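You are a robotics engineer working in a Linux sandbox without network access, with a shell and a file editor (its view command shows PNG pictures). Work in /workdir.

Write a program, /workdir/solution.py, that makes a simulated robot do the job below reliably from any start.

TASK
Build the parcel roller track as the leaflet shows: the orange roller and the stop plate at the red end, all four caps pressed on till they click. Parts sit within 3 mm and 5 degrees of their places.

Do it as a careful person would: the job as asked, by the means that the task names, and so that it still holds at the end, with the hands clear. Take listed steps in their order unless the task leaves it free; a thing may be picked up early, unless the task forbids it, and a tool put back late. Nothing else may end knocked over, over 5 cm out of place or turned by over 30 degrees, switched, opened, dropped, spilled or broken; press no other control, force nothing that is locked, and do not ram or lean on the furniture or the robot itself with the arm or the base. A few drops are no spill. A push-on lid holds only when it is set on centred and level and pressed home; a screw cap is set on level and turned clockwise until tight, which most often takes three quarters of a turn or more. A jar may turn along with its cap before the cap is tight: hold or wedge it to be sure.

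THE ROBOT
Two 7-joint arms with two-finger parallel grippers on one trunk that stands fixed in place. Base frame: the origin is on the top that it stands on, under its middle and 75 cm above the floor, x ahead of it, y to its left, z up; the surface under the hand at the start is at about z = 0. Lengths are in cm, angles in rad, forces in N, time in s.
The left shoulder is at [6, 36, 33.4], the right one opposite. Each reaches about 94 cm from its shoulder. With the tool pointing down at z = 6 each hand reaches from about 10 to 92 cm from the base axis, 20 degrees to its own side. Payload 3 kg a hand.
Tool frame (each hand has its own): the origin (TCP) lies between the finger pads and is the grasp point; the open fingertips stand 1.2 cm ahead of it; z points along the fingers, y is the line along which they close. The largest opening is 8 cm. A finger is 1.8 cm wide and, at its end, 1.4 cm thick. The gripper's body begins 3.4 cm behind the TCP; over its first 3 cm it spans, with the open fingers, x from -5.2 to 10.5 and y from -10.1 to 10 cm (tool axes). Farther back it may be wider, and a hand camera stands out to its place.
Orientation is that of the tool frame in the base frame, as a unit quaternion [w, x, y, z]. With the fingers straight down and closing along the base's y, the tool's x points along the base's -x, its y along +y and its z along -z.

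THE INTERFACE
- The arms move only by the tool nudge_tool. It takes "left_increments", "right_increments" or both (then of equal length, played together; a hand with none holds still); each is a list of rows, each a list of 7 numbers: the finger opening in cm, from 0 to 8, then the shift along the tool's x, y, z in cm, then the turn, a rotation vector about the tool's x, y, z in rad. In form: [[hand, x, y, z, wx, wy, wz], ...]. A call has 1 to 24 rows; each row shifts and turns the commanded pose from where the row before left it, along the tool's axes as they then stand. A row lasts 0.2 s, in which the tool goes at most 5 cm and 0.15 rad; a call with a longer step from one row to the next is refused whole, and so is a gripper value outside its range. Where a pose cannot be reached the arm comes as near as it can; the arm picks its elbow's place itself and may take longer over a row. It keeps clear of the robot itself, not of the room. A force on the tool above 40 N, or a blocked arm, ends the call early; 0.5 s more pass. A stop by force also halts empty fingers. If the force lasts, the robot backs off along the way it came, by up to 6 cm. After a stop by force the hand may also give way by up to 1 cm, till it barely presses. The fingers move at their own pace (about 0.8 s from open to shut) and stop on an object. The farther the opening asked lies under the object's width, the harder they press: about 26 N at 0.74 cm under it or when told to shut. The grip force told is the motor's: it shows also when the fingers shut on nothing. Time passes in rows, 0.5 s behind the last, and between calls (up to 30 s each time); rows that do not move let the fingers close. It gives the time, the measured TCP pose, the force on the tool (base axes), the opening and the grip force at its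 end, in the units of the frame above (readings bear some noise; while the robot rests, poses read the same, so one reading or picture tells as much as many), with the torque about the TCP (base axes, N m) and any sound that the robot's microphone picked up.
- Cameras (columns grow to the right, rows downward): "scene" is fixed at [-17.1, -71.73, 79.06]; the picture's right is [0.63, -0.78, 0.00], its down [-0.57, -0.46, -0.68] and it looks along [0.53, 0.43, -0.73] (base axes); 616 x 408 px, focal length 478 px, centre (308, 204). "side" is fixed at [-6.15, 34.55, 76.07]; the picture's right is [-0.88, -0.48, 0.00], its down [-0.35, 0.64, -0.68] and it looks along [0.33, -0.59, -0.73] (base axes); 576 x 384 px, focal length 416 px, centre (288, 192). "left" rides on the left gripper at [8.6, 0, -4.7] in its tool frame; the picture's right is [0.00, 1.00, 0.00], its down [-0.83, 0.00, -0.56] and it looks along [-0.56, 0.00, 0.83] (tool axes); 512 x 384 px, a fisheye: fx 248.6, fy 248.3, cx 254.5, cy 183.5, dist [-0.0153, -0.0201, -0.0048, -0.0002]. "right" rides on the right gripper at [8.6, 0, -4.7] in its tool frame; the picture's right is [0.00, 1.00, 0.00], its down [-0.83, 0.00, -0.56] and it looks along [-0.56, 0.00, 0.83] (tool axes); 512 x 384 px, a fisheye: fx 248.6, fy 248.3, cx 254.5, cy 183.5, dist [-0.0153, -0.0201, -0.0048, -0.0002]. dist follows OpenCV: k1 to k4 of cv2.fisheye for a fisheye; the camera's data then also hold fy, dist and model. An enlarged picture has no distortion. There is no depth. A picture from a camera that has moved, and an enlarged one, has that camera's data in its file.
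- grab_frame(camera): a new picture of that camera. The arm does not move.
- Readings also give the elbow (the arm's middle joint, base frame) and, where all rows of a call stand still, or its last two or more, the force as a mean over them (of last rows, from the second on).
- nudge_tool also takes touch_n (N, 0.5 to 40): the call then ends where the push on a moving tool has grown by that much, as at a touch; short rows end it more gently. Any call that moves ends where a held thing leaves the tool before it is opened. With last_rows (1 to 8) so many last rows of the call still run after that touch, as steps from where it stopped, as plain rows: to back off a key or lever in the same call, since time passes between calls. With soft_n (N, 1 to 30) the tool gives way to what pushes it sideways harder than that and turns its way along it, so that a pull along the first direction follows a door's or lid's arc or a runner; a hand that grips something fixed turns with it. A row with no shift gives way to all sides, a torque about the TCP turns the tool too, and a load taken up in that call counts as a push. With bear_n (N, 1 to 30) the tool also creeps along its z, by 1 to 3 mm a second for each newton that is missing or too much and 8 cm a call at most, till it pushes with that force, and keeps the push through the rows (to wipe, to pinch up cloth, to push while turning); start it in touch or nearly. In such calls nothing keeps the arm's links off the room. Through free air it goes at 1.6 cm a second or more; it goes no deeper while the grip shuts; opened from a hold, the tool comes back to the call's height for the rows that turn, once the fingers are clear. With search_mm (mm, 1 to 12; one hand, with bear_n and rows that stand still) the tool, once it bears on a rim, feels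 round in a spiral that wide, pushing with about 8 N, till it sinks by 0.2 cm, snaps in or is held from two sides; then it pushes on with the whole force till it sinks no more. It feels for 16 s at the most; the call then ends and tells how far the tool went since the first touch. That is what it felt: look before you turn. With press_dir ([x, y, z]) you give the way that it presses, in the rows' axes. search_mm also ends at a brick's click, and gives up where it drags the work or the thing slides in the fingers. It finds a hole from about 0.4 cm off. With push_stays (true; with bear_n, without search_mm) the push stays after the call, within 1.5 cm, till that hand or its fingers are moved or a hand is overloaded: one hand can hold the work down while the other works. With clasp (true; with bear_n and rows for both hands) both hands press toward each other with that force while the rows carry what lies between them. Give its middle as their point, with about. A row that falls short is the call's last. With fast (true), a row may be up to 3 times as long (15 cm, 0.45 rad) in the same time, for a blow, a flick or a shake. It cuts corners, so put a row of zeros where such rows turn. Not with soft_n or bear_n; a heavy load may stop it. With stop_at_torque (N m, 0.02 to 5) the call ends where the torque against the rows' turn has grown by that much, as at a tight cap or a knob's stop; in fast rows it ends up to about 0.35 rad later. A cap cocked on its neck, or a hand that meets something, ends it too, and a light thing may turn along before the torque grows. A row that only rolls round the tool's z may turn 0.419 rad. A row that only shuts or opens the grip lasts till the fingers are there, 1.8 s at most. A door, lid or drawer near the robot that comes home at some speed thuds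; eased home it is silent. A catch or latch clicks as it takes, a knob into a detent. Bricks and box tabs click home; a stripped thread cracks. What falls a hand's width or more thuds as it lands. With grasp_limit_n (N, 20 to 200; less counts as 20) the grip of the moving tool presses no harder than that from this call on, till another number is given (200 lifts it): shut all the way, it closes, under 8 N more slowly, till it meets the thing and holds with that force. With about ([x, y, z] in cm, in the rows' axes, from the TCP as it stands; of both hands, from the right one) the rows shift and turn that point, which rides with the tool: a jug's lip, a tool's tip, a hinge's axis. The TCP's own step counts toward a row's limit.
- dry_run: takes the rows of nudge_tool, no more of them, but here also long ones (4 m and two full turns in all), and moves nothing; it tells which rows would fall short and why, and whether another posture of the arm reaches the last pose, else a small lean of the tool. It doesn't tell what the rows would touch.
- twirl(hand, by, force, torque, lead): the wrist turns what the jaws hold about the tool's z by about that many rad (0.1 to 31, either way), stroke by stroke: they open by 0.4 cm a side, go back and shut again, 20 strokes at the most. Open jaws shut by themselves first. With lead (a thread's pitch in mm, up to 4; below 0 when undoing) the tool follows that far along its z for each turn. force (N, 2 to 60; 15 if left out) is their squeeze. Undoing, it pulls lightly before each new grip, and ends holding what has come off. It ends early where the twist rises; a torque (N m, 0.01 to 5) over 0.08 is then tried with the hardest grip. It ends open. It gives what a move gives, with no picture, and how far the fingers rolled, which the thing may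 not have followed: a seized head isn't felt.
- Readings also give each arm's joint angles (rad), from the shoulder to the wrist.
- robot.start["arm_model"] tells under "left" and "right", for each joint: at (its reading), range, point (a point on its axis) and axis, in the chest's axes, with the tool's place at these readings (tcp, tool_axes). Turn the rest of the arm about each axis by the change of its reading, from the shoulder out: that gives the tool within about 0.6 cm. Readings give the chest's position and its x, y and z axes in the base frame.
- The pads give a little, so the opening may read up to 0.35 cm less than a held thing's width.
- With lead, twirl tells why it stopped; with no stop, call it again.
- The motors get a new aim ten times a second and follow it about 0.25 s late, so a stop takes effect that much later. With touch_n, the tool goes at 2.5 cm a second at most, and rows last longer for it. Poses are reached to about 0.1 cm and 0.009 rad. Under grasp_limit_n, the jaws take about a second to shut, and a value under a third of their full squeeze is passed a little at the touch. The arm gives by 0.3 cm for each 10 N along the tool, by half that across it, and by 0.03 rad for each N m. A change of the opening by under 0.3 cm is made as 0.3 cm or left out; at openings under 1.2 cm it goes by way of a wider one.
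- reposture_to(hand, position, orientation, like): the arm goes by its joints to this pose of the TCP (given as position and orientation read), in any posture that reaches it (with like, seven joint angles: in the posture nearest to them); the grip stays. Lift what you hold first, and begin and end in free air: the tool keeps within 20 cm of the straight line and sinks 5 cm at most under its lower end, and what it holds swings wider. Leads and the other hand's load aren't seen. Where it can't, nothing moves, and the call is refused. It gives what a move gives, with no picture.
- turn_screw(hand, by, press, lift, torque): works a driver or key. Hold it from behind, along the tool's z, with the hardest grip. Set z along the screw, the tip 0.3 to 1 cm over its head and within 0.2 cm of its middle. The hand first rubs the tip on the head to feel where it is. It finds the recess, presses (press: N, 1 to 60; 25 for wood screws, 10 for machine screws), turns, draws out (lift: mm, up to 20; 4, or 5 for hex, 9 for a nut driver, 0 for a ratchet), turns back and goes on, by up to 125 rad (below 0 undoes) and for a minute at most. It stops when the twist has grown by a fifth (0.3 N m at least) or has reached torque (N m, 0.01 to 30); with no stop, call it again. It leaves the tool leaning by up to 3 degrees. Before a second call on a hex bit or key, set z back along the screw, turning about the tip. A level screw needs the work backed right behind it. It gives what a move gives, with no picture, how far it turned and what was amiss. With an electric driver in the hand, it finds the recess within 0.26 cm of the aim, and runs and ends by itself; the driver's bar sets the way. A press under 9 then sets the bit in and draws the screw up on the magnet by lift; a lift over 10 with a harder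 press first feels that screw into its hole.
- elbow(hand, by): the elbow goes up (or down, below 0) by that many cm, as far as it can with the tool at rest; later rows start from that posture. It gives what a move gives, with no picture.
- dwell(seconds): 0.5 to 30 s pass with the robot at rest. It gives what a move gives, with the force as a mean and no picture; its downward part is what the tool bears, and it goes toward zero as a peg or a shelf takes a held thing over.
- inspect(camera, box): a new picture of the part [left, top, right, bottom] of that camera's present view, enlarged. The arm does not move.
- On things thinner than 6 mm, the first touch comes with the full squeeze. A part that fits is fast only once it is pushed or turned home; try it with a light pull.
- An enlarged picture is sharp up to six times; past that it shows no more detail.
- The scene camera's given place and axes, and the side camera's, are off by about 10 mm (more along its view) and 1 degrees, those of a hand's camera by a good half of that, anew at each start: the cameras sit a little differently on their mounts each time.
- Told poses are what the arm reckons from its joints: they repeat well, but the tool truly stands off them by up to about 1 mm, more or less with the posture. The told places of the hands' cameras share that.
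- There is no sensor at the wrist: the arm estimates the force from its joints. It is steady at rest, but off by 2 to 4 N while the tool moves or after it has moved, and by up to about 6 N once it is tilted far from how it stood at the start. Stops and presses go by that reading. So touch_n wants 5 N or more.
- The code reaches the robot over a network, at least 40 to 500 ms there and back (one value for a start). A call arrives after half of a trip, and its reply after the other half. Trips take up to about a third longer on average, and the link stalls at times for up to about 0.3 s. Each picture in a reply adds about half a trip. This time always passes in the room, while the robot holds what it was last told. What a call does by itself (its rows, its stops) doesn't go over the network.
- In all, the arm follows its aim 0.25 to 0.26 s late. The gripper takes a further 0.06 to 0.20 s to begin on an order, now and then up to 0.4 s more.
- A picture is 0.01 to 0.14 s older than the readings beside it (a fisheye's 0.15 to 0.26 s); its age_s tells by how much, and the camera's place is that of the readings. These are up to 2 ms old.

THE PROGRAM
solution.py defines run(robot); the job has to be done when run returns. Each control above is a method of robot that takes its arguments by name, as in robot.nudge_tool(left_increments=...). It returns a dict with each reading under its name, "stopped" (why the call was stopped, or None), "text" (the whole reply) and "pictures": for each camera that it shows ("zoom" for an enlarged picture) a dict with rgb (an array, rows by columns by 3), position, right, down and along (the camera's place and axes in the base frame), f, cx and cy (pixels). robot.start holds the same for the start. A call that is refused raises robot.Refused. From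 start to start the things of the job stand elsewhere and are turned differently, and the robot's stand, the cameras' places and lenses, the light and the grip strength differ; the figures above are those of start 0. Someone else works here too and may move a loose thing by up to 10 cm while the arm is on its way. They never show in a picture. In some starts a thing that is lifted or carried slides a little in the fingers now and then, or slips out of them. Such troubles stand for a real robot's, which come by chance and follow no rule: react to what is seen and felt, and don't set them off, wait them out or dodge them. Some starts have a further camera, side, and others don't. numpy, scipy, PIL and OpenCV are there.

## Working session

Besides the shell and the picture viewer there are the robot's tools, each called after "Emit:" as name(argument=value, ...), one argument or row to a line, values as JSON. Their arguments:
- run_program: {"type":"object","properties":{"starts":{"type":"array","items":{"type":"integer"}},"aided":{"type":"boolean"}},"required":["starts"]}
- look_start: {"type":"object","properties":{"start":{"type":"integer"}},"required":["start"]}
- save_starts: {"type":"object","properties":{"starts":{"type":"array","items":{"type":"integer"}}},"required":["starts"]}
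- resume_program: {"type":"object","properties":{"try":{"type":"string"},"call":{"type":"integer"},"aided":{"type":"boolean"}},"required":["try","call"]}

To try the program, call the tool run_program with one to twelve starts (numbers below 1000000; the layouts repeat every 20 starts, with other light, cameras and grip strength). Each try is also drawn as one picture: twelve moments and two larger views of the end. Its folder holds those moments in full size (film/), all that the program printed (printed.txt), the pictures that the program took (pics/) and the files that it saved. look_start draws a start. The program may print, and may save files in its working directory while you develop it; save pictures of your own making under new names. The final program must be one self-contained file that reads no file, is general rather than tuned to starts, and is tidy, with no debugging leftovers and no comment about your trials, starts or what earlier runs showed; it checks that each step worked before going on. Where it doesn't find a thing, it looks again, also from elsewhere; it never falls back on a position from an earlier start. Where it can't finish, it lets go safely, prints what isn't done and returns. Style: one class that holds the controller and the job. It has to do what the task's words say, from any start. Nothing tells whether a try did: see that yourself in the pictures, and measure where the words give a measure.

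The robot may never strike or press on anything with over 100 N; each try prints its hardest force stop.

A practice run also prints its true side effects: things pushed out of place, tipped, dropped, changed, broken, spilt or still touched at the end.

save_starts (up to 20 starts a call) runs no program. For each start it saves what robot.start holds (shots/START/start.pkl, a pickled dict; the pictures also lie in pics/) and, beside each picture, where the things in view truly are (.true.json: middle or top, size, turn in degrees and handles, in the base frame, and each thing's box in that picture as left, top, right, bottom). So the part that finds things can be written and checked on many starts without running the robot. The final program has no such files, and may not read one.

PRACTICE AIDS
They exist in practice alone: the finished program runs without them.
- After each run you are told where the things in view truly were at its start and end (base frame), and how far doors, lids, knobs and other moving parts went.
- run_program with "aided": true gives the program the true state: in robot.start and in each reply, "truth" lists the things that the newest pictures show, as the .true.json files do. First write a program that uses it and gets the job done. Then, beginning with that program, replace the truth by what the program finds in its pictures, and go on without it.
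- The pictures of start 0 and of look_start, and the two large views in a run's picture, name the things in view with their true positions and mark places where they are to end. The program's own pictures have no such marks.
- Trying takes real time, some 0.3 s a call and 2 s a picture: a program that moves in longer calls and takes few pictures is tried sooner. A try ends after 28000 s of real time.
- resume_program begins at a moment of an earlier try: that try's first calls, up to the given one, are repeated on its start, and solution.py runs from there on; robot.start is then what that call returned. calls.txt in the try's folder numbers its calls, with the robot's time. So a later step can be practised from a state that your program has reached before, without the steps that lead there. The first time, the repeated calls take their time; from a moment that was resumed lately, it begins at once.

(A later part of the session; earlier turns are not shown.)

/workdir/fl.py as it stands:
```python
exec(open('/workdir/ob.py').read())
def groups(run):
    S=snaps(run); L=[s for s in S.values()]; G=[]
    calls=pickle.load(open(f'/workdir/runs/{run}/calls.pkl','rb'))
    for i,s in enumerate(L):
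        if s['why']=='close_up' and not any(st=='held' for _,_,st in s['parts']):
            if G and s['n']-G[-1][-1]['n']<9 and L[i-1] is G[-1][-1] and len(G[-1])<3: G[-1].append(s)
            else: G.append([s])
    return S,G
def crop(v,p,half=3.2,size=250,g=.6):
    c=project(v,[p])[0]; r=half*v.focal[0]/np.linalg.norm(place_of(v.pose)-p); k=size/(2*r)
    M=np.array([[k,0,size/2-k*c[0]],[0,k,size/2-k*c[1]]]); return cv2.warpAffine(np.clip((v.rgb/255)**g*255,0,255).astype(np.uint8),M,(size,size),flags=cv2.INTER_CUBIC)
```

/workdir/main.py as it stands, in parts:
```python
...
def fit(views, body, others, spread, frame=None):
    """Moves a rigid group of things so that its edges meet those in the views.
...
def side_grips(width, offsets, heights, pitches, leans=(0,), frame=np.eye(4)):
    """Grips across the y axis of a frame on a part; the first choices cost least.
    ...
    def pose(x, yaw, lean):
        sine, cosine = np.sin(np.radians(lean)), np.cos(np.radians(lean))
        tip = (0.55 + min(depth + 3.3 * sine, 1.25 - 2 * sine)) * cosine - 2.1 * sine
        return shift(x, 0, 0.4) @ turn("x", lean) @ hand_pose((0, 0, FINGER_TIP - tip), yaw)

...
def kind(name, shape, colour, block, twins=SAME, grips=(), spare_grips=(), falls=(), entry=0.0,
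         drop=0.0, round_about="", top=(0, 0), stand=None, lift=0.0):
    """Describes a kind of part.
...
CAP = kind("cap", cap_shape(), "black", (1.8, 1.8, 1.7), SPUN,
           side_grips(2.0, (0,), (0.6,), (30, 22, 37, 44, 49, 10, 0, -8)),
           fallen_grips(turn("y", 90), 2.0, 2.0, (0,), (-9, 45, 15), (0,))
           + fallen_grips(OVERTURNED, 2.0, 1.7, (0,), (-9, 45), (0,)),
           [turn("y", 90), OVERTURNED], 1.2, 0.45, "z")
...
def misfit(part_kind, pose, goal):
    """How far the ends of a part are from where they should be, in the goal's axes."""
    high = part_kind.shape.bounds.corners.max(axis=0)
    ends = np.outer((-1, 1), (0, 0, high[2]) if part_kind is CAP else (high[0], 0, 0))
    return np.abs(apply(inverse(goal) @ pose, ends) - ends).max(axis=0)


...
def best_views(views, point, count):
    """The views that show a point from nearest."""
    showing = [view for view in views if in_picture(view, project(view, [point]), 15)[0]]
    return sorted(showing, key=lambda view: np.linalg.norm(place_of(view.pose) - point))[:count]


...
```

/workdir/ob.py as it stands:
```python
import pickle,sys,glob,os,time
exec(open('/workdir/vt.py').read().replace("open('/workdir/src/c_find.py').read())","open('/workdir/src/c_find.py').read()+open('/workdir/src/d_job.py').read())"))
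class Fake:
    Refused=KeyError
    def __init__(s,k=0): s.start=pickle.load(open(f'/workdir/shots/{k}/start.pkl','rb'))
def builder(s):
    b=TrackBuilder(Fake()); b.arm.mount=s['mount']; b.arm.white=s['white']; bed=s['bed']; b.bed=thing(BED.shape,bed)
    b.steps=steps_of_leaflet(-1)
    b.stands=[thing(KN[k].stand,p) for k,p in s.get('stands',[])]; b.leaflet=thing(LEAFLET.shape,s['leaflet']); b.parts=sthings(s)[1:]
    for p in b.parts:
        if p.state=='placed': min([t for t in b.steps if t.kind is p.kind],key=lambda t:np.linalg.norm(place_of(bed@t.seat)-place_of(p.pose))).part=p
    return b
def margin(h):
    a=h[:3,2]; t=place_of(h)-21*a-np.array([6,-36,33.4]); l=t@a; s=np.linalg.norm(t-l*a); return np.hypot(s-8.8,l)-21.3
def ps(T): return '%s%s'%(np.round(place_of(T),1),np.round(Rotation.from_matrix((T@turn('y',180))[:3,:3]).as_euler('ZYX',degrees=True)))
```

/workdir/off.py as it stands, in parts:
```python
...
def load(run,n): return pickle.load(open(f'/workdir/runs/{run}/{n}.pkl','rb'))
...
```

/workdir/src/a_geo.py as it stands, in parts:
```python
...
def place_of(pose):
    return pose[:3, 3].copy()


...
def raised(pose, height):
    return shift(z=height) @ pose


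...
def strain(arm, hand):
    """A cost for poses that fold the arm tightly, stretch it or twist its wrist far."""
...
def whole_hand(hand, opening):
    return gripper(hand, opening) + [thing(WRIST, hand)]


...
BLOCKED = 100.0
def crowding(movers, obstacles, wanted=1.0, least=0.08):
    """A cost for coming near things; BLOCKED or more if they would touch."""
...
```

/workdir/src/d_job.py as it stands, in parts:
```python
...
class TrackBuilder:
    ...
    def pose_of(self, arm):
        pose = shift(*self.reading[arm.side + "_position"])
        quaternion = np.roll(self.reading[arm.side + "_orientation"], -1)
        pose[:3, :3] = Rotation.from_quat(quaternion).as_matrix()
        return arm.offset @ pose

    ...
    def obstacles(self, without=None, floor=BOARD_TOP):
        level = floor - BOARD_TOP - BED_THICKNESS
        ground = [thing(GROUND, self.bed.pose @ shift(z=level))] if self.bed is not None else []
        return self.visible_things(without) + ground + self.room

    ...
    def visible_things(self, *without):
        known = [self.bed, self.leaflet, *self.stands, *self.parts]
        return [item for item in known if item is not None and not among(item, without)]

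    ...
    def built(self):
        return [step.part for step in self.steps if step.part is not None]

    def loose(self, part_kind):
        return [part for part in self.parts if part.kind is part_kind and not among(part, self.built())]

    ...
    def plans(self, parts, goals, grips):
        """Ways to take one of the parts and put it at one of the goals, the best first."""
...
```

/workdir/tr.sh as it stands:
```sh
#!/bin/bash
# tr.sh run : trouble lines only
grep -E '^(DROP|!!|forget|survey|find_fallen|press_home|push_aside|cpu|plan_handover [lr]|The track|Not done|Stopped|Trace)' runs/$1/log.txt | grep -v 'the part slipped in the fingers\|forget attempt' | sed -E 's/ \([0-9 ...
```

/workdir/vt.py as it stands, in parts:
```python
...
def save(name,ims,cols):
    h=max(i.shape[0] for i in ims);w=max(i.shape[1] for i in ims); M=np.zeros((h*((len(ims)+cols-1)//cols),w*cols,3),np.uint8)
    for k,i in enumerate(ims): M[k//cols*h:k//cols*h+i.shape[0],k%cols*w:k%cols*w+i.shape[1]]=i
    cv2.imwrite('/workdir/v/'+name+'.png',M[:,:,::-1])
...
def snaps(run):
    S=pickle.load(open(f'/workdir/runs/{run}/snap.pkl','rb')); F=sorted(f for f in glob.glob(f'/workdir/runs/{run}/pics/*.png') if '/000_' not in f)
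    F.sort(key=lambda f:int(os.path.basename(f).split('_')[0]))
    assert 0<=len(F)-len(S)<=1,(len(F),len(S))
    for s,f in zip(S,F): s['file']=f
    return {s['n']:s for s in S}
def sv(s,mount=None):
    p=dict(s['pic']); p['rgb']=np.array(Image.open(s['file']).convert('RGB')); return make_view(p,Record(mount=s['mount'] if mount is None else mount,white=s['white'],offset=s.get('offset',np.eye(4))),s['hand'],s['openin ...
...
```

```bash
cd /workdir && W=170 N=30 ./tr.sh 032_start22; awk '/#52[0-9] /{f=1} /#615 /{f=0} f' runs/032_start22/log.txt | sed -E 's/ J\[[^]]*\]//' | cut -c1-230 | head -70; echo; grep -B12 -A6 "passed its limit" runs/032_start38/log.txt | sed -E 's/ J\[[^]]*\]//' | cut -c1-260
```

```text
find_fallen rail True rail[29.71 -4.22 2.07] y179.6 t0.1 T[29.7, -4.1, 2.0] y0.0 t0
survey missing [] open 15
!! close_on #539 the part is not between the fingers 
find_fallen cap True cap[35.10 -6.56 1.57] y51.5 t0.9 T[35.1, -6.5, 1.5] y14.0 t0
forget survey blue roller[23.58 -19.82 3.32] y-179.9 t0.2 0.80/85 
find_fallen blue roller True blue roller[23.72 -19.93 3.38] y-179.6 t0.6 T[23.7, -19.8, 3.3] y-90.0 t90
survey missing [] open 3
press_home False 
push_aside False 
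!! attempt #583 there is no way to take the part 
find_fallen blue roller True blue roller[23.71 -19.93 3.37] y-179.7 t0.5 T[23.7, -19.8, 3.3] y-90.0 t90
survey missing [] open 3
press_home False 
push_aside False 
!! attempt #611 there is no way to take the part 
find_fallen blue roller True blue roller[23.72 -19.94 3.38] y-179.6 t0.2 T[23.7, -19.8, 3.3] y-90.0 t90
survey missing [] open 3
press_home False 
push_aside False 
!! attempt #639 there is no way to take the part 
find_fallen blue roller True blue roller[23.70 -19.92 3.37] y-179.7 t0.2 T[23.7, -19.8, 3.3] y-90.0 t90
survey missing [] open 3
press_home False 
push_aside False 
!! attempt #667 there is no way to take the part 
find_fallen blue roller True blue roller[23.71 -19.91 3.39] y-179.7 t0.2 T[23.7, -19.8, 3.3] y-90.0 t90
survey missing [] open 3
press_home False 
push_aside False 
!! attempt #695 there is no way to take the part 
  #522 698s R[17.79 -10.42 9.70][90 31 0] F[-0 0 1] op1.90 
  #523 700s R[17.82 -10.39 8.13][90 30 0] F[-0 1 -2] op1.90 heard: snap stopped in row 10 (right hand): TOUCH
put_on_pin True h0.09 ['snap'] 
  #524 702s R[17.82 -10.39 8.13][90 30 0] F[-0 -0 2] op3.40 
  #525 704s R[17.83 -10.39 13.24][90 30 0] F[0 -0 -1] op3.40 
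  #529 707s R[24.83 -10.41 15.19][90 30 0] F[-1 0 0] op3.40 
seated True 1.00/120 0.85/108 cap[17.77 -10.79 7.25] y89.9 t0.2 T[17.8, -10.7, 7.3] y-97.0 t0 
workable_plan right cap[36.81 -15.61 1.48] y-0.1 t0.0 cost 3.0 take[36.96 -15.67 2.34][-20 30 0] put[29.57 -37.59 8.17][-40 30 -0] hold[0.15 0.00 0.86][0 30 0] (3.2s)
  #534 716s R[37.02 -15.63 8.40][-20 30 0] F[1 -1 -0] op3.10 
  #537 720s R[36.91 -15.74 5.84][-20 30 0] F[-0 0 -0] op3.10 
  #538 722s R[37.08 -15.68 2.32][-20 30 -0] F[-0 0 1] op3.10 
  #539 724s R[37.08 -15.69 2.31][-20 30 -0] F[-0 0 1] op0.00 
!! close_on #539 the part is not between the fingers 
forget attempt cap[36.84 -15.67 1.48] y-0.1 t0.0 1.00/64 
cap: the part is not between the fingers
  #540 725s R[37.07 -15.68 2.31][-20 30 -0] F[-0 0 1] op0.40 
  #541 728s R[36.98 -15.70 6.28][-20 30 -0] F[-0 -1 -2] op0.40 
  #543 731s R[35.96 3.96 26.01][0 34 0] F[0 -0 -0] op0.40 
  #547 736s R[36.01 -23.99 26.10][-0 34 -0] F[-0 0 1] op0.40 
  #551 740s R[36.05 -52.02 26.08][-0 34 -0] F[-0 -0 -0] op0.40 
locate_track 0.70/204 0.71/210 0.81/284 [23.58 -24.17 1.40] y-90.0 t0.2 
  #556 749s R[36.73 4.72 11.70][80 34 -0] F[0 -1 1] op8.00 
  #561 755s R[37.53 0.56 11.88][-0 34 -0] F[0 0 -0] op8.00 
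  #566 758s R[37.50 -13.50 11.73][0 34 0] F[-1 0 -0] op8.00 
find_fallen cap True cap[35.10 -6.56 1.57] y51.5 t0.9 T[35.1, -6.5, 1.5] y14.0 t0 (7.2s)
forget survey blue roller[23.58 -19.82 3.32] y-179.9 t0.2 0.80/85 
  #571 769s R[34.11 -19.88 13.54][-0 34 -0] F[1 -2 0] op8.00 
  #576 773s R[25.16 -12.93 13.52][0 34 0] F[1 -1 1] op8.00 
  #581 777s R[25.03 -26.81 13.53][0 34 0] F[0 1 -1] op8.00 
find_fallen blue roller True blue roller[23.72 -19.93 3.38] y-179.6 t0.6 T[23.7, -19.8, 3.3] y-90.0 t90 (5.1s)
survey missing [] open 3 (13.2s)
press_home False 
workable_plan NONE 
plan_handover NONE 
plan_handover NONE 
plan_handover NONE 
workable_plan NONE 
plan_handover NONE 
plan_handover NONE 
plan_handover NONE 
push_aside False 
forget attempt blue roller[23.72 -19.93 3.38] y-179.6 t0.6 0.92/370 
!! attempt #583 there is no way to take the part 
blue roller: there is no way to take the part
  #584 790s R[25.07 -26.84 17.58][0 34 0] F[0 0 -0] op8.00 
  #586 793s R[35.98 -52.10 26.04][0 34 0] F[-1 -0 0] op8.00 
  #590 797s R[35.97 -23.98 26.00][-0 34 -0] F[-0 -3 1] op8.00 
  #594 802s R[36.01 4.01 26.05][0 34 0] F[1 -0 0] op8.00 
locate_track 0.72/215 0.72/216 0.85/286 [23.56 -24.17 1.41] y-89.9 t0.2 
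  #599 809s R[34.88 -20.10 13.47][0 34 0] F[1 -1 1] op8.00 
  #604 812s R[26.04 -13.16 13.49][-0 34 -0] F[0 -1 -0] op8.00 
  #609 816s R[25.91 -27.13 13.53][-0 34 -0] F[-0 -0 1] op8.00 
find_fallen blue roller True blue roller[23.71 -19.93 3.37] y-179.7 t0.5 T[23.7, -19.8, 3.3] y-90.0 t90 (4.9s)
survey missing [] open 3 (5.7s)
press_home False 
workable_plan NONE 
plan_handover NONE 
plan_handover NONE 
plan_handover NONE 
workable_plan NONE 
plan_handover NONE 
plan_handover NONE 
plan_handover NONE 
push_aside False 
forget attempt blue roller[23.71 -19.93 3.37] y-179.7 t0.5 0.82/91 
!! attempt #611 there is no way to take the part 
blue roller: there is no way to take the part
  #612 830s R[25.95 -27.10 17.54][-0 34 -0] F[-1 -1 -1] op8.00 
  #614 833s R[36.03 -51.98 25.96][-0 34 -0] F[0 -0 2] op8.00 
  #618 837s R[35.94 -24.02 26.10][-0 34 -0] F[-0 -2 1] op8.00 

workable_plan right cap[34.90 -10.03 1.44] y0.2 t0.0 cost 9.8 take[34.94 -9.81 2.24][80 49 -0] put[17.97 -37.37 8.52][-0 49 -0] hold[0.23 0.00 0.80][0 49 0] (8.1s)
  #523 767s R[34.61 -9.81 8.24][80 49 -0] F[-2 -1 -1] op3.19 
  #526 770s R[34.89 -9.81 5.75][81 49 0] F[-3 1 1] op3.19 
  #527 773s R[34.87 -9.75 2.28][80 49 0] F[-2 1 0] op3.19 
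  #528 775s R[34.88 -9.75 2.29][80 49 0] F[-2 1 1] op1.90 
  #529 777s R[34.91 -9.82 4.79][80 49 -0] F[-2 -1 -2] op1.90 
pick True   T[34.9, -10.1, 3.9] y-90.0 t0 
  #531 782s R[19.76 -37.39 10.59][-0 49 0] F[1 0 -0] op1.90 
locate_held 0.98/39 1.00/41 0.99/91 cap[19.63 -37.36 9.79] y-0.2 t0.5 slid[0.08 0.03 -0.01][0.0 0.4 -0.0] T[19.5, -37.4, 9.8] y-170.0 t0 
locate_track 0.85/287 0.85/287 0.98/300 [23.76 -24.00 1.40] y-90.1 t0.2 
  #536 786s R[18.09 -37.34 9.76][-1 49 -0] F[0 2 1] op1.90 
  #537 787s R[18.02 -37.42 9.78][0 49 -0] F[1 0 0] op1.90 
  #538 790s R[18.17 -37.39 8.25][1 47 1] F[-3 1 5] op1.90 stopped in row 8 (right hand): the force on the tool passed its limit at 68 N (the readings are from after the stop)
put_on_pin True h0.16 [] 
  #539 791s R[17.97 -37.43 8.51][1 47 1] F[2 1 0] op2.41 
  #540 793s R[18.00 -37.51 13.48][0 47 1] F[1 1 -1] op2.41 
  #541 795s R[18.00 -37.51 13.47][0 47 1] F[1 1 -1] op0.00 
  #542 796s R[18.23 -37.42 13.17][0 47 1] F[0 2 -0] op0.00 
  #543 800s R[18.18 -37.33 9.73][0 47 1] F[2 2 1] op0.00 stopped in row 17 (right hand): TOUCH
```

View /workdir/runs/032_start22/film.png

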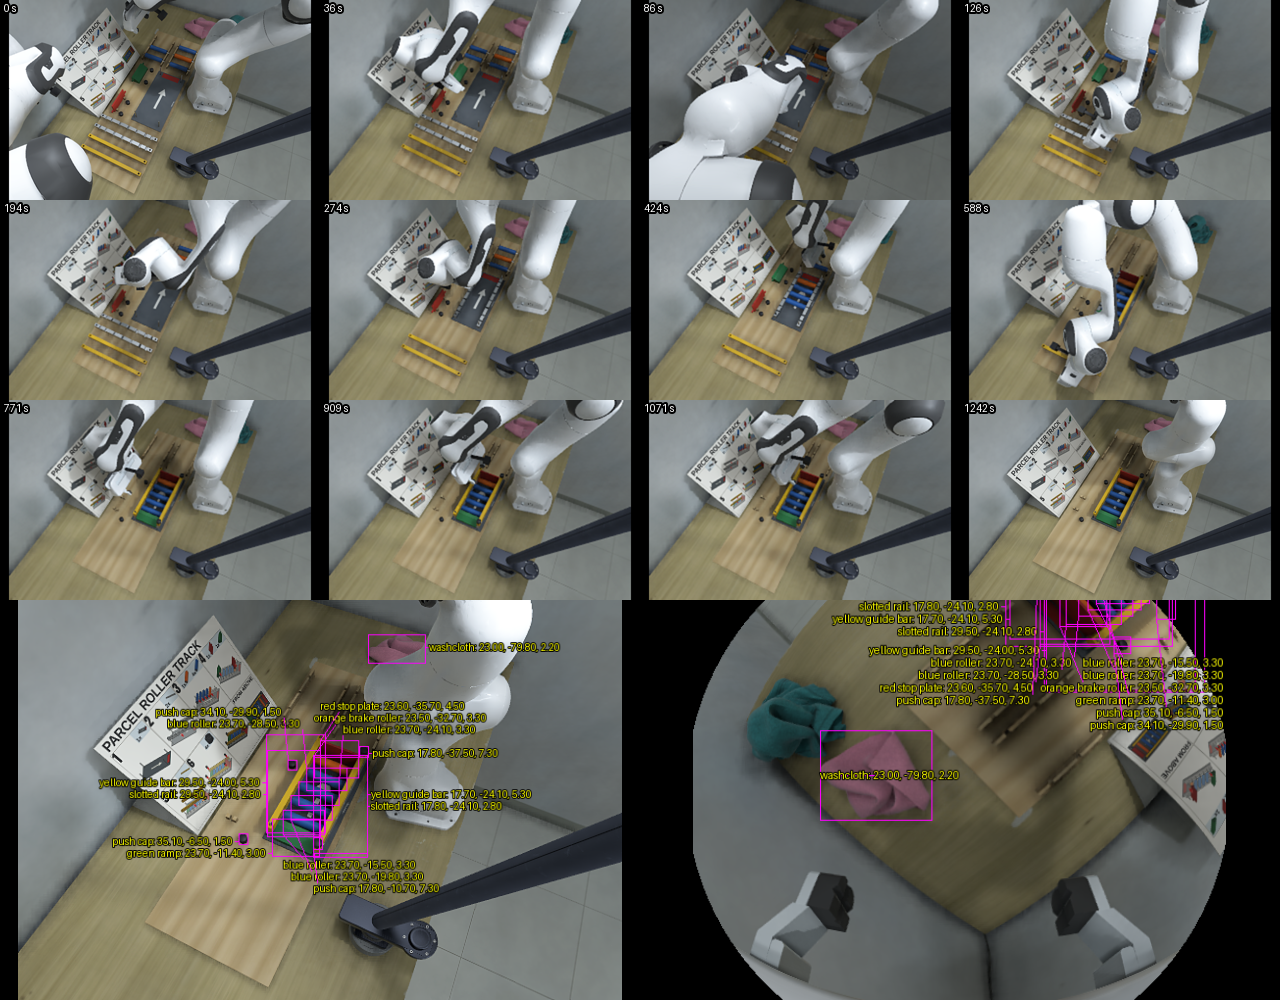

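```bash
cd /workdir && grep -E "^  #(531|536|537|538|539|540|543|544|545) " runs/032_start38/log.txt | cut -c1-130; python - <<'EOF'
import pickle,numpy as np
C=pickle.load(open('/workdir/runs/032_start38/calls.pkl','rb'))
n,k,o=C[538]; print(n,{a:b for a,b in k.items() if 'incre' not in a}); print(np.round(k['right_increments'],3)); print(o['text'])
EOF
grep -h -E "R\[1[78]\.[0-9]+ -37\.[0-9]+ 8\.[0-9]+\]\[-?[01] 4[3-9]" runs/02[7-9]*/log.txt runs/03*/log.txt | grep -v "op[23]\.[3-9]\|op0.00" | sed -E 's/stopped in row//; s/\(right hand\)//' | cut -c1-150
```

```text
  #531 782s R[19.76 -37.39 10.59][-0 49 0] F[1 0 -0] op1.90 J[-2.0 0.3 1.8 2.9 -0.3 1.2 0.2] 
  #536 786s R[18.09 -37.34 9.76][-1 49 -0] F[0 2 1] op1.90 J[-2.0 0.3 1.8 3.0 -0.4 1.1 0.2] 
  #537 787s R[18.02 -37.42 9.78][0 49 -0] F[1 0 0] op1.90 J[-2.0 0.3 1.8 3.0 -0.4 1.1 0.2] 
  #538 790s R[18.17 -37.39 8.25][1 47 1] F[-3 1 5] op1.90 J[-1.9 0.2 1.8 3.0 -0.3 1.0 0.2] stopped in row 8 (right hand): the forc
  #539 791s R[17.97 -37.43 8.51][1 47 1] F[2 1 0] op2.41 J[-2.0 0.2 1.8 3.0 -0.3 1.0 0.2] 
  #540 793s R[18.00 -37.51 13.48][0 47 1] F[1 1 -1] op2.41 J[-2.3 0.5 2.0 3.0 -0.5 1.3 0.4] 
  #543 800s R[18.18 -37.33 9.73][0 47 1] F[2 2 1] op0.00 J[-2.1 0.3 1.9 3.0 -0.4 1.1 0.3] stopped in row 17 (right hand): TOUCH
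  #544 801s R[18.31 -37.32 9.60][0 47 1] F[0 1 18] op0.00 J[-2.1 0.3 1.8 3.0 -0.4 1.1 0.2] heard: snap
  #545 803s R[18.13 -37.32 13.27][0 47 1] F[1 2 -1] op0.00 J[-2.3 0.5 2.0 3.0 -0.5 1.3 0.4] 
nudge_tool {'touch_n': 6}
[[ 0.    -0.142  0.001  0.118 -0.001  0.     0.   ]
 [ 0.    -0.142  0.001  0.118 -0.001  0.     0.   ]
 [ 0.    -0.142  0.001  0.118 -0.001  0.     0.   ]
 [ 0.    -0.142  0.001  0.118 -0.001  0.     0.   ]
 [ 0.    -0.142  0.001  0.118 -0.001  0.     0.   ]
 [ 0.    -0.142  0.001  0.118 -0.001  0.     0.   ]
 [ 0.    -0.142  0.001  0.118 -0.001  0.     0.   ]
 [ 0.     0.     0.     0.     0.     0.     0.   ]]
clock: 789.9
left_position: [27.94, 66.04, 35.64]
left_orientation: [-0.119, -0.378, 0.917, -0.054]
left_contact_force: [-1.2, -0.1, 0.1]
left_torque: [-0.06, -0.04, -0.03]
left_opening: 8.01
left_grip_force: 0.1
left_joint angles: [-0.01, -0.579, -0.785, 2.36, -0.358, 1.499, 0.202]
left_elbow: [-6.49, 41.7, 62.99]
right_position: [18.17, -37.39, 8.25]
right_orientation: [-0.396, -0.002, 0.918, 0.005]
right_contact_force: [-3.3, 0.8, 4.9]
right_torque: [0.04, -0.07, 0.09]
right_opening: 1.9
right_grip_force: 28.0
right_joint angles: [-1.944, 0.183, 1.761, 3.016, -0.291, 1.012, 0.159]
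right_elbow: [12.0, -42.9, 64.79]
right joints allow a turn about the tool's z of: [0.698, -0.175]
chest position: [0.0, -0.0, 33.39]
chest axes: [[1.0, -0.0001, 0.0], [0.0001, 1.0, 0.0001], [0.0, -0.0001, 1.0]]
stops so far: 1, the hardest at 68 N
stopped in row 8 (right hand): the force on the tool passed its limit at 68 N (the readings are from after the stop); the commanded pose is now the measured one
  #451 650s R[18.16 -37.42 8.61][0 49 0] F[-0 -0 2] op1.88 J[0.3 -0.0 -0.4 3.0 -0.1 1.0 -0.0] 
  #525 656s R[18.07 -37.30 8.62][-0 49 -0] F[-1 -0 3] op1.91 J[-0.8 -0.0 0.7 3.0 -0.0 1.0 -0.0] 
  #638 1007s R[18.16 -37.37 8.47][-1 49 -0] F[-2 -6 5] op1.90 J[-0.6 -0.0 0.6 3.0 -0.0 1.0 -0.0] the right tool went since the first touch: [0.02, 0.0
  #470 635s R[18.20 -37.37 8.46][-0 48 0] F[-2 -2 -3] op1.91 J[-0.8 -0.0 0.8 3.0 -0.0 1.0 -0.0]  7 : TOUCH
  #478 604s R[18.11 -37.41 8.62][-1 49 -0] F[0 -2 -0] op1.90 J[-1.9 0.2 1.7 3.0 -0.2 1.1 0.1] 
  #465 615s R[18.04 -37.36 8.54][0 49 -0] F[-3 1 -1] op1.88 J[-0.1 -0.0 0.1 3.0 -0.1 1.0 -0.0]  8 : TOUCH
  #466 633s R[17.98 -37.40 8.21][1 46 2] F[-4 2 10] op1.88 J[-0.1 -0.1 0.1 3.0 -0.0 1.0 -0.0] right hand out of reach, approached as far as the arm ca
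  #1214 1892s R[18.02 -37.37 8.51][-0 49 -0] F[-2 -1 7] op1.90 J[-1.8 0.2 1.6 3.0 -0.3 1.1 0.2]  8 : TOUCH
  #1198 1956s R[18.05 -37.37 8.52][-0 44 -0] F[2 1 0] op1.89 J[-1.3 -0.6 1.6 3.0 0.6 1.1 -0.5] 
  #762 1026s R[18.21 -37.39 8.54][0 49 0] F[-1 2 0] op1.89 J[-0.1 -0.0 0.0 3.0 -0.1 1.0 -0.0]  8 : TOUCH
  #642 896s R[18.05 -37.44 8.46][0 48 0] F[0 -9 13] op1.87 J[-1.2 -0.1 1.2 3.0 0.0 1.0 -0.1]  8 : TOUCH
  #703 934s R[18.27 -37.45 8.50][0 49 -0] F[0 1 2] op1.92 J[-0.3 -0.0 0.2 3.0 -0.0 1.0 -0.0] 
  #780 1056s R[18.19 -37.41 8.58][-0 48 -0] F[0 -0 2] op1.89 J[0.1 -0.0 -0.2 3.0 -0.1 1.0 -0.0] 
  #455 676s R[18.27 -37.37 8.64][0 49 0] F[-4 -1 -2] op1.89 J[-0.6 -0.0 0.5 3.0 -0.0 1.0 -0.0] 
  #539 812s R[18.13 -37.36 8.56][-0 49 0] F[1 -4 -2] op1.92 J[-1.1 -0.1 1.0 3.0 0.0 1.0 -0.1]  7 : TOUCH
  #464 687s R[18.13 -37.38 8.57][0 49 -0] F[-1 -1 2] op1.89 J[-0.2 -0.0 0.1 3.0 -0.0 1.0 -0.0] 
  #733 1051s R[18.14 -37.44 8.52][0 49 0] F[-1 3 -3] op1.90 J[-0.5 -0.0 0.5 3.0 -0.0 1.0 -0.0]  8 : TOUCH
  #503 751s R[18.07 -37.43 8.62][-1 49 -0] F[0 3 0] op1.89 J[-0.5 -0.0 0.4 3.0 -0.0 1.0 -0.0] 
  #448 627s R[18.18 -37.44 8.48][-0 48 -0] F[-0 -0 -2] op1.91 J[-0.9 -0.1 0.9 3.0 0.0 1.0 -0.1]  8 : TOUCH
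  #449 693s R[18.23 -37.39 8.51][0 48 0] F[-0 -1 -2] op1.91 J[-0.8 -0.0 0.8 3.0 -0.0 1.0 -0.0]  8 : TOUCH
  #453 610s R[17.96 -37.42 8.50][0 49 0] F[-1 -1 -1] op1.90 J[-0.3 -0.0 0.3 3.0 -0.0 1.0 -0.0] 
  #457 545s R[18.10 -37.38 8.57][-0 48 -0] F[-1 0 1] op1.89 J[-1.0 -0.1 0.9 3.0 0.0 1.0 -0.1] 
  #745 1129s R[18.00 -37.38 8.52][-0 49 -0] F[1 -0 5] op1.90 J[-0.3 -0.0 0.2 3.0 -0.0 1.0 -0.0]  7 : TOUCH
  #493 654s R[18.22 -37.44 8.65][0 48 0] F[0 -1 1] op1.88 J[-0.3 -0.0 0.3 3.0 -0.0 1.0 -0.0] 
  #489 709s R[18.06 -37.36 8.55][-1 49 -1] F[2 -1 -1] op1.91 J[-0.5 -0.0 0.4 3.0 -0.0 1.0 -0.0]  8 : TOUCH
  #538 790s R[18.17 -37.39 8.25][1 47 1] F[-3 1 5] op1.90 J[-1.9 0.2 1.8 3.0 -0.3 1.0 0.2]  8 : the force on the tool passed its limit at 68 N (the re
  #505 702s R[18.28 -37.39 8.52][0 49 0] F[-1 -1 -1] op1.91 J[-0.1 -0.0 0.1 3.0 -0.0 1.0 -0.0] 
```

```bash
cd /workdir && cat vt.py; cat > t34.py <<'EOF'
exec(open('/workdir/fl.py').read())
run='032_start22'; S=snaps(run)
L=[s for s in S.values() if 543<s['n']<555]; b=builder(L[0]); V=[sv(run,s) for s in L]
ims=[]
for p in b.built():
    vs=best_views(V,place_of(p.pose),2); f=fit(vs,[p],b.visible_things(p),(0.12,0.12,0.1,0.004,0.004,0.008))
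    print(p.kind.name,np.round(place_of(p.pose),2),np.round(misfit(p.kind,f.pose,p.pose),2),round(f.support,2),int(f.merit))
save('a',[crop(V[1],np.array([23.6,-22,3.3]),12,700,.7)],1)
EOF
python t34.py
```

```text
import pickle,glob,os,sys,time
exec(open('/workdir/src/a_geo.py').read()+open('/workdir/src/b_vis.py').read()+open('/workdir/src/c_find.py').read())
np.set_printoptions(precision=3,suppress=True,linewidth=200)
def ld(run,n,mount=np.eye(4),white=None,op=8):
    p=pickle.load(open(f'/workdir/runs/{run}/{n}.pkl','rb')); H=np.eye(4); H[:3,3],H[:3,:3]=p['right_pose']
    return make_view(p,H,op,mount,white)
def tr(run,n): return pickle.load(open(f'/workdir/runs/{run}/{n}.truth','rb'))
def show(view,bodies,others=(),sc=1,col=(255,0,255),gam=.7):
    im=cv2.resize(np.clip((view.rgb/255)**gam*255,0,255).astype(np.uint8),None,fx=sc,fy=sc,interpolation=cv2.INTER_CUBIC)
    for b in bodies:
        e=visible_edges(view,[b],[o for o in others if o is not b],5000)
        for u,v in (e.pixels+.5)*sc-.5: im[int(round(v)),int(round(u))]=col
    return im
def save(name,ims,cols):
    h=max(i.shape[0] for i in ims);w=max(i.shape[1] for i in ims); M=np.zeros((h*((len(ims)+cols-1)//cols),w*cols,3),np.uint8)
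    for k,i in enumerate(ims): M[k//cols*h:k//cols*h+i.shape[0],k%cols*w:k%cols*w+i.shape[1]]=i
    cv2.imwrite('/workdir/v/'+name+'.png',M[:,:,::-1])
RUNS=['012_start%d'%i for i in (2,3,4,5,7,8,9,10,11,12)]+['011_start1']
BP=shift(23.6,-24,1.4)@turn('z',-90)
import json
from PIL import Image
def lp(n,run='015_start0'):
    p=json.load(open(f'/workdir/runs/{run}/pics/{n}.json')); p['rgb']=np.array(Image.open(f'/workdir/runs/{run}/pics/{n}.png').convert('RGB')); return p
KN={k.name:k for k in (RAIL,BAR,BLUE_ROLLER,ORANGE_ROLLER,PLATE,RAMP,CAP)}
def snaps(run):
    S=pickle.load(open(f'/workdir/runs/{run}/snap.pkl','rb')); F=sorted(f for f in glob.glob(f'/workdir/runs/{run}/pics/*.png') if '/000_' not in f)
    F.sort(key=lambda f:int(os.path.basename(f).split('_')[0]))
    assert 0<=len(F)-len(S)<=1,(len(F),len(S))
    for s,f in zip(S,F): s['file']=f
    return {s['n']:s for s in S}
def sv(s,mount=None):
    p=dict(s['pic']); p['rgb']=np.array(Image.open(s['file']).convert('RGB')); return make_view(p,Record(mount=s['mount'] if mount is None else mount,white=s['white'],offset=s.get('offset',np.eye(4))),s['hand'],s['opening'])
def sthings(s):
    T=[thing(KN[k].shape,p,kind=KN[k],state=st,stray=False) for k,p,st in s['parts']]
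    return [thing(BED.shape,s['bed'],kind=BED,state='bed')]+TTraceback (most recent call last):
  File "/workdir/t34.py", line 3, in <module>
    L=[s for s in S.values() if 543<s['n']<555]; b=builder(L[0]); V=[sv(run,s) for s in L]
                                                                     ~~^^^^^^^
  File "<string>", line 32, in sv
TypeError: string indices must be integers, not 'str'
```

```bash
cd /workdir && sed -n 62,128p src/a_geo.py; sed -i 's/sv(run,s)/sv(s)/' t34.py; python t34.py; python - <<'EOF'
import pickle
s=pickle.load(open('/workdir/shots/0/start.pkl','rb')); print(s['arm_model']['right']['range'])
EOF
grep -h "passed its limit" runs/02[7-9]*/log.txt runs/03*/log.txt | sed -E 's/ stopped in row [0-9]+ \((right|left) hand\): the force on the tool passed its//; s/\(the readings.*//' | cut -c1-170
```

```text
def gap(first, second):
    """The distance and the angle (rad) between two poses."""
    step = step_of(inverse(first) @ second)
    return np.linalg.norm(step[:3]), np.linalg.norm(step[3:])


def blend(first, second, share):
    """The pose that lies a share of the straight way from one pose to another."""
    return first @ motion(step_of(inverse(first) @ second) * share)


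def raised(pose, height):
    return shift(z=height) @ pose


def hand_pose(point, yaw=0.0, pitch=0.0, roll=0.0):
    """A tool pose; with no angles the fingers point down and close along y."""
    return shift(*point) @ turn("z", yaw) @ turn("y", pitch) @ turn("x", roll) @ turn("y", 180)


def steps_along(poses):
    return [step_of(inverse(a) @ b) for a, b in zip(poses, poses[1:])]


def rows(arm, steps):
    """The argument of nudge_tool or dry_run that moves an arm by these steps."""
    return {arm.side + "_increments": [[float(arm.jaws), *map(float, step)] for step in steps]}


def easiest_yaw(arm, hand):
    """The yaw at which the arm's last joint is in the middle of its range."""
    x, y, _ = place_of(hand) - arm.shoulder
    return np.degrees(np.arctan2(y, x)) + 45 * arm.mirror


def hand_angles(arm, hand):
    """Yaw, pitch and roll of a tool pose; the yaw runs through the range of the wrist."""
    yaw, pitch, roll = Rotation.from_matrix((hand @ turn("y", 180))[:3, :3]).as_euler("ZYX", degrees=True)
    middle = easiest_yaw(arm, hand)
    return np.array([middle + (yaw - middle + 180) % 360 - 180, pitch, roll])


def strain(arm, hand):
    """A cost for poses that fold the arm tightly, stretch it or twist its wrist far."""
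    axis = hand[:3, 2]
    to_wrist = place_of(hand) - 21 * axis - arm.shoulder
    lengthwise = to_wrist @ axis
    span = np.hypot(np.linalg.norm(to_wrist - lengthwise * axis) - 8.8, lengthwise)
    twist = abs(hand_angles(arm, hand)[0] - easiest_yaw(arm, hand))
    return (0.3 * max(0.0, 24 - span) ** 2 + 0.02 * max(0.0, span - 60) ** 2 + 20 * (span > 71)
            + (max(0.0, twist - 95) / 35) ** 2)


# --------------------------------------------------------------------------------- shapes

def piece(corners, colour=None):
    """A convex piece: its corners and the planes of its faces."""
    corners = np.array(corners, float)
    planes = ConvexHull(corners).equations
    _, distinct = np.unique(np.round(planes, 4) + 0.0, axis=0, return_index=True)
    return Record(corners=corners, planes=planes[distinct], colour=colour)


def box(xs, ys, zs, colour=None):
    return piece(list(product(xs, ys, zs)), colour)


rail [ 17.73 -24.12   2.84] [0. 0. 0.] 0.0 0
rail [ 29.43 -24.11   2.82] [0. 0. 0.] 0.0 0
orange roller [ 23.59 -32.72   3.35] [0.15 0.17 0.05] 0.95 182
blue roller [ 23.59 -28.42   3.34] [0.05 0.25 0.06] 0.82 200
blue roller [ 23.58 -24.12   3.33] [0.03 0.19 0.04] 0.88 206
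blue roller [ 23.58 -19.82   3.32] [0.16 0.09 0.5 ] 0.89 209
blue roller [ 23.57 -15.52   3.3 ] [0.2  0.05 0.37] 0.96 204
ramp [ 23.57 -11.42   2.94] [0.1  0.19 0.05] 0.92 322
stop plate [ 23.59 -35.71   4.56] [0.16 0.22 0.07] 0.89 190
guide bar [ 17.73 -24.12   5.34] [0.12 0.07 0.12] 0.97 444
guide bar [ 29.43 -24.1    5.32] [0.08 0.01 0.05] 0.95 322
cap [ 17.75 -37.51   7.33] [0.13 0.03 0.06] 0.97 116
cap [ 17.72 -10.71   7.25] [0.1  0.04 0.14] 0.8 85
[[-2.86234, 2.86234], [-1.72788, 1.72788], [-2.86234, 2.86234], [0.10472, 3.03687], [-2.86234, 2.86234], [-0.57596, 3.12414], [-3.64774, 2.07694]]
  #638 1007s R[18.16 -37.37 8.47][-1 49 -0] F[-2 -6 5] op1.90 J[-0.6 -0.0 0.6 3.0 -0.0 1.0 -0.0] the right tool went since the first touch: [0.02, 0.01, 0.01] limit at 48
  #844 1323s R[17.69 -21.43 6.30][90 36 0] F[1 2 -0] op1.36 J[-1.2 -0.0 2.3 3.0 -0.4 0.8 -0.1] limit at 40 N 
  #97 118s R[26.37 -3.83 3.15][180 36 -0] F[-2 1 -0] op1.38 J[0.6 0.3 0.5 2.6 -1.8 0.7 -0.4] limit at 40 N 
  #97 126s R[21.85 -16.89 12.55][76 34 0] F[-1 -3 -4] op1.39 J[0.2 -0.2 0.8 2.8 -0.1 1.0 -0.3] limit at 61 N 
  #298 429s R[22.29 -16.88 13.59][77 33 6] F[-1 -1 -0] op1.39 J[-0.1 -0.3 1.1 2.8 0.2 1.1 -0.5] limit at 64 N 
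  #510 734s R[29.20 -37.93 7.72][-39 33 -1] F[-4 -1 7] op1.92 J[-1.7 0.0 1.5 2.9 0.3 0.8 0.2] the right tool went since the first touch: [-0.68, -0.4, -1.43] heard: snap 
  #511 736s R[29.04 -38.00 7.68][-39 33 -1] F[-4 -1 8] op1.91 J[-1.7 0.1 1.5 2.9 0.2 0.8 0.2] the right tool went since the first touch: [-0.15, -0.07, -0.01] limit at 47
  #340 492s R[40.92 -24.72 3.93][90 -1 -11] F[0 -1 8] op3.67 J[-1.4 -0.7 2.1 2.7 1.8 0.4 -2.5] limit at 40 N 
  #538 790s R[18.17 -37.39 8.25][1 47 1] F[-3 1 5] op1.90 J[-1.9 0.2 1.8 3.0 -0.3 1.0 0.2] limit at 68 N 
```

```bash
cd /workdir && cat > t35.py <<'EOF'
exec(open('/workdir/ob.py').read())
run='032_start38'; S=snaps(run); s=[s for s in S.values() if s['why']=='pick' and s['n']>520][0]; b=builder(s)
C=pickle.load(open(f'/workdir/runs/{run}/calls.pkl','rb'))
for n in (531,536,537,538,539,543,544):
    o=C[n][2]; b.reading=o; h=b.pose_of(b.right); print(n,ps(h),round(margin(h)+21.3,2),o['right_joint angles'])
step=[t for t in b.steps if t.kind is CAP][0]; goal=b.bed.pose@step.seat; print(ps(goal))
caps=b.loose(CAP); obst=b.obstacles()
for arm in b.arms:
  R=[]
  for pitch in (-30,-20,-8,0,10,22,30,37,44,49,55,62,70):
    g=side_grips(2.0,(0,),(0.6,),(pitch,))[0]
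    for tw in CAP.twins:
        h=goal@tw@g.hold
        for ht in (0,0.45,0.7):
            c=crowding(whole_hand(raised(h,ht),2.5),obst)
            if c<BLOCKED: R.append((strain(arm,h)+strain(arm,raised(h,1.2))+c+2*(ht>0),pitch,ht,ps(h),round(c,1),round(margin(h)+21.3,1))); break
  R.sort(); print(arm.side)
  for r in R[:14]: print('  ',round(r[0],1),*r[1:])
EOF
python t35.py
```

```text
531 [ 19.8 -37.4  10.6][-0. 49.  0.] 24.03 [-2.007, 0.264, 1.829, 2.948, -0.314, 1.171, 0.215]
536 [ 18.1 -37.3   9.8][-1. 49. -0.] 22.3 [-2.033, 0.271, 1.829, 2.998, -0.351, 1.126, 0.236]
537 [ 18.  -37.4   9.8][ 0. 49. -0.] 22.23 [-2.033, 0.271, 1.831, 2.998, -0.356, 1.127, 0.234]
538 [ 18.2 -37.4   8.2][ 1. 47.  1.] 21.88 [-1.944, 0.183, 1.761, 3.016, -0.291, 1.012, 0.159]
539 [ 18.  -37.4   8.5][ 1. 47.  1.] 21.83 [-1.97, 0.202, 1.778, 3.014, -0.311, 1.035, 0.178]
543 [ 18.2 -37.3   9.7][ 0. 47.  1.] 21.83 [-2.079, 0.305, 1.852, 3.011, -0.389, 1.117, 0.251]
544 [ 18.3 -37.3   9.6][ 0. 47.  1.] 22.02 [-2.051, 0.288, 1.833, 3.005, -0.375, 1.108, 0.239]
[ 17.7 -37.4   7.3][  90.    0. -180.]
right
   2.9 62 0 [ 17.9 -37.2   8. ][50. 62.  0.] 2.8 24.0
   3.0 62 0 [ 17.9 -37.2   8. ][40. 62.  0.] 3.0 25.2
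   3.5 62 0.7 [ 18.  -37.4   8. ][-10.  62.  -0.] 1.5 27.7
   3.5 55 0.7 [ 18.  -37.4   8. ][-10.  55.  -0.] 1.5 25.0
   3.9 55 0 [ 17.9 -37.2   8. ][40. 55.  0.] 2.4 22.6
   4.7 70 0.45 [ 17.9 -37.2   8. ][50. 70.  0.] 2.7 26.9
   4.8 49 0.7 [ 18.  -37.4   8.1][-10.  49.  -0.] 1.6 22.7
   4.9 62 0.7 [ 17.8 -37.6   8. ][-71.  62.  -0.] 1.8 23.1
   5.0 70 0.45 [ 18.  -37.2   8. ][40. 70.  0.] 3.0 28.0
   5.3 55 0.45 [ 18.  -37.4   8. ][-0. 55. -0.] 3.3 25.0
   5.5 62 0.45 [ 18.  -37.4   8. ][-0. 62. -0.] 3.5 27.6
   5.9 70 0.7 [ 18.  -37.4   8. ][-10.  70.  -0.] 3.9 30.5
   5.9 70 0.45 [ 17.9 -37.1   8. ][60. 70.  0.] 3.9 25.6
   6.3 62 0 [ 17.9 -37.1   8. ][60. 62.  0.] 4.9 22.7
left
   1.5 -20 0 [ 17.8 -37.3   8.2][-140.  -20.   -0.] 1.2 9.8
   1.6 -30 0 [ 17.9 -37.3   8.1][-140.  -30.   -0.] 1.6 13.3
   1.9 -8 0 [ 17.8 -37.3   8.2][-150.   -8.   -0.] 1.0 6.6
   1.9 -20 0 [ 17.8 -37.3   8.2][-150.  -20.   -0.] 1.4 10.3
   2.5 -8 0 [ 17.8 -37.4   8.2][-160.   -8.    0.] 1.4 6.7
   3.4 -8 0 [ 17.8 -37.4   8.2][-170.   -8.    0.] 2.1 6.8
   3.8 -20 0 [ 17.8 -37.3   8.2][-160.  -20.    0.] 2.9 10.7
   4.6 -30 0 [ 17.9 -37.3   8.1][-150.  -30.   -0.] 4.2 14.0
   5.1 -8 0.7 [ 17.8 -37.4   8.2][180.  -8.   0.] 1.6 6.9
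   6.0 -20 0 [ 17.8 -37.4   8.2][-170.  -20.    0.] 4.6 11.0
   6.3 -20 0.45 [ 17.8 -37.4   8.2][180. -20.   0.] 2.2 11.2
   10.0 44 0 [ 17.9 -37.2   8.1][40. 44.  0.] 1.8 18.5
   10.2 49 0 [ 17.9 -37.2   8.1][40. 49.  0.] 2.1 20.4
   10.2 44 0.45 [ 18.  -37.4   8.1][-0. 44. -0.] 2.7 20.7
```

```bash
cd /workdir && cat > t36.py <<'EOF'
exec(open('/workdir/ob.py').read())
run='032_start38'; S=snaps(run); s=[s for s in S.values() if s['why']=='pick' and s['n']>520][0]; b=builder(s)
step=[t for t in b.steps if t.kind is CAP][0]; goal=b.bed.pose@step.seat
P=b.plans(b.loose(CAP),[goal],CAP.grips)
for arm in b.arms:
    print(arm.side, arm.shoulder)
    for p in [p for p in P if p.take.arm is arm][:6]: print('  ',round(p.cost,1),round(p.take.cost,1),round(p.put.cost,1),ps(p.take.hand),ps(p.put.hand))
EOF
python t36.py; grep -h "workable_plan.* cap" runs/03[12]*/log.txt | grep "put\[1[78]\.[0-9]* -37" | cut -c1-150; grep -B6 "workable_plan.* cap.*put\[1[78]\.[0-9]* -37" runs/032_start7/log.txt | cut -c1-250
```

```text
right [  6.01 -36.    33.4 ]
   9.8 2.8 6.6 [34.9 -9.8  2.2][80. 49. -0.] [ 18.  -37.4   8.5][-0. 49. -0.]
   10.0 2.9 6.6 [34.9 -9.8  2.2][90. 49.  0.] [ 18.  -37.4   8.5][-0. 49. -0.]
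   10.1 2.8 6.9 [34.9 -9.8  2.2][80. 49. -0.] [ 18.  -37.3   8.5][10. 49. -0.]
   10.3 2.9 6.9 [34.9 -9.8  2.2][90. 49.  0.] [ 18.  -37.3   8.5][10. 49. -0.]
   10.6 3.7 6.6 [35.  -9.8  2.2][70. 49.  0.] [ 18.  -37.4   8.5][-0. 49. -0.]
   10.9 3.7 6.9 [35.  -9.8  2.2][70. 49.  0.] [ 18.  -37.3   8.5][10. 49. -0.]
left [ 6.01 36.   33.4 ]
   5.5 2.5 1.9 [ 34.9 -15.5   2.3][-170.   -8.    0.] [ 17.8 -37.3   8.2][-150.   -8.   -0.]
   5.5 2.5 1.9 [ 34.9 -15.5   2.3][180.  -8.   0.] [ 17.8 -37.3   8.2][-150.   -8.   -0.]
   5.6 2.5 1.9 [ 34.9 -15.6   2.3][170.  -8.   0.] [ 17.8 -37.3   8.2][-150.   -8.   -0.]
   6.0 2.5 2.5 [ 34.9 -15.5   2.3][-170.   -8.    0.] [ 17.8 -37.4   8.2][-160.   -8.    0.]
   6.1 2.5 2.5 [ 34.9 -15.5   2.3][180.  -8.   0.] [ 17.8 -37.4   8.2][-160.   -8.    0.]
   6.1 2.5 2.5 [ 34.9 -15.6   2.3][170.  -8.   0.] [ 17.8 -37.4   8.2][-160.   -8.    0.]
workable_plan right cap[34.29 -39.40 1.47] y63.6 t0.0 cost 11.5 take[34.47 -39.54 2.27][-36 49 0] put[18.08 -37.38 8.56][-0 49 -0] hold[0.23 0.00 0.80
workable_plan right cap[34.80 -9.86 1.47] y-0.3 t0.0 cost 9.9 take[34.84 -9.64 2.27][80 49 0] put[17.93 -37.27 8.55][-0 49 -0] hold[0.23 0.00 0.80][0 
workable_plan right cap[29.75 1.32 1.47] y40.0 t0.0 cost 9.1 take[29.97 1.36 2.27][10 49 0] put[17.93 -37.27 8.55][-0 49 -0] hold[0.23 0.00 0.80][0 49
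workable_plan right cap[34.40 -6.91 1.46] y0.0 t0.0 cost 9.1 take[34.51 -6.71 2.25][60 49 0] put[17.94 -37.29 8.57][-0 49 -0] hold[0.23 0.00 0.80][0 4
workable_plan right cap[33.37 -8.27 1.46] y-163.2 t0.1 cost 11.3 take[33.57 -8.16 2.26][27 49 -0] put[18.02 -37.29 8.50][-0 49 -0] hold[0.23 0.00 0.80
workable_plan right cap[34.67 -38.01 1.45] y-0.1 t0.0 cost 12.9 take[34.71 -38.23 2.25][-80 49 0] put[17.82 -37.34 8.54][-0 49 -0] hold[0.23 0.00 0.80
workable_plan right cap[34.89 -38.07 1.42] y-0.4 t0.0 cost 11.1 take[35.03 -38.24 2.22][-50 49 -0] put[18.05 -37.37 8.52][-0 49 -0] hold[0.23 0.00 0.8
workable_plan right cap[34.94 -9.95 1.45] y-0.1 t0.0 cost 9.6 take[34.98 -9.73 2.25][80 49 -0] put[18.11 -37.32 8.55][-0 49 -0] hold[0.23 0.00 0.80][0
workable_plan right cap[34.74 -10.07 1.44] y-0.0 t0.0 cost 10.1 take[34.78 -9.85 2.24][80 49 -0] put[17.86 -37.45 8.51][-0 49 -0] hold[0.23 0.00 0.80]
workable_plan right cap[34.07 -9.52 1.50] y0.3 t0.0 cost 10.4 take[34.26 -9.40 2.30][30 49 0] put[17.98 -37.48 8.60][-0 49 -0] hold[0.23 0.00 0.80][0 
workable_plan right cap[34.93 -10.01 1.42] y0.2 t0.0 cost 9.7 take[34.96 -9.79 2.22][80 49 0] put[17.99 -37.35 8.51][-0 49 -0] hold[0.23 0.00 0.80][0 
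workable_plan right cap[34.83 -38.18 1.48] y0.2 t0.0 cost 12.9 take[34.87 -38.40 2.28][-80 49 -0] put[17.98 -37.51 8.58][-0 49 -0] hold[0.23 0.00 0.80
workable_plan right cap[36.03 -12.39 1.42] y-0.1 t0.0 cost 12.0 take[36.11 -12.17 2.22][70 49 0] put[18.05 -37.37 8.52][-0 49 -0] hold[0.23 0.00 0.80]
workable_plan right cap[34.90 -10.03 1.44] y0.2 t0.0 cost 9.8 take[34.94 -9.81 2.24][80 49 -0] put[17.97 -37.37 8.52][-0 49 -0] hold[0.23 0.00 0.80][0
workable_plan right cap[34.87 -38.11 1.41] y0.0 t0.0 cost 10.9 take[35.02 -38.29 2.21][-50 49 -0] put[18.03 -37.43 8.49][-0 49 -0] hold[0.23 0.00 0.80
  #478 664s R[36.69 -22.53 13.83][90 29 0] F[0 0 -0] op2.90 J[0.2 -0.1 0.4 2.7 -0.5 0.9 -0.6] 
seated True 0.99/385 0.99/393 guide bar[29.57 -24.07 5.21] y89.9 t0.2 T[29.5, -23.9, 5.3] y-90.0 t0 
  #482 677s R[27.94 -65.88 36.00][-45 15 0] F[-2 -0 -1] op2.90 J[-0.6 -0.4 -0.3 2.4 -0.1 1.4 -0.0] 
  #483 dry left hand would fall short: row 11, 12, 13, 14 (row 11: the arm would meet the other arm; short by 2.0 cm and 0.035 rad; no clear posture reaches the last pose from here)
  #485 dry left hand would fall short: row 11, 12, 13, 14 (row 11: the arm would meet the other arm; short by 2.1 cm and 0.017 rad; no clear posture reaches the last pose from here)
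  #487 dry left hand would fall short: row 11, 12, 13, 14 (row 11: the arm would meet the other arm; short by 2.1 cm and 0.0 rad; no clear posture reaches the last pose from here)
workable_plan right cap[34.87 -38.11 1.41] y0.0 t0.0 cost 10.9 take[35.02 -38.29 2.21][-50 49 -0] put[18.03 -37.43 8.49][-0 49 -0] hold[0.23 0.00 0.80][0 49 0] (6.5s)
```

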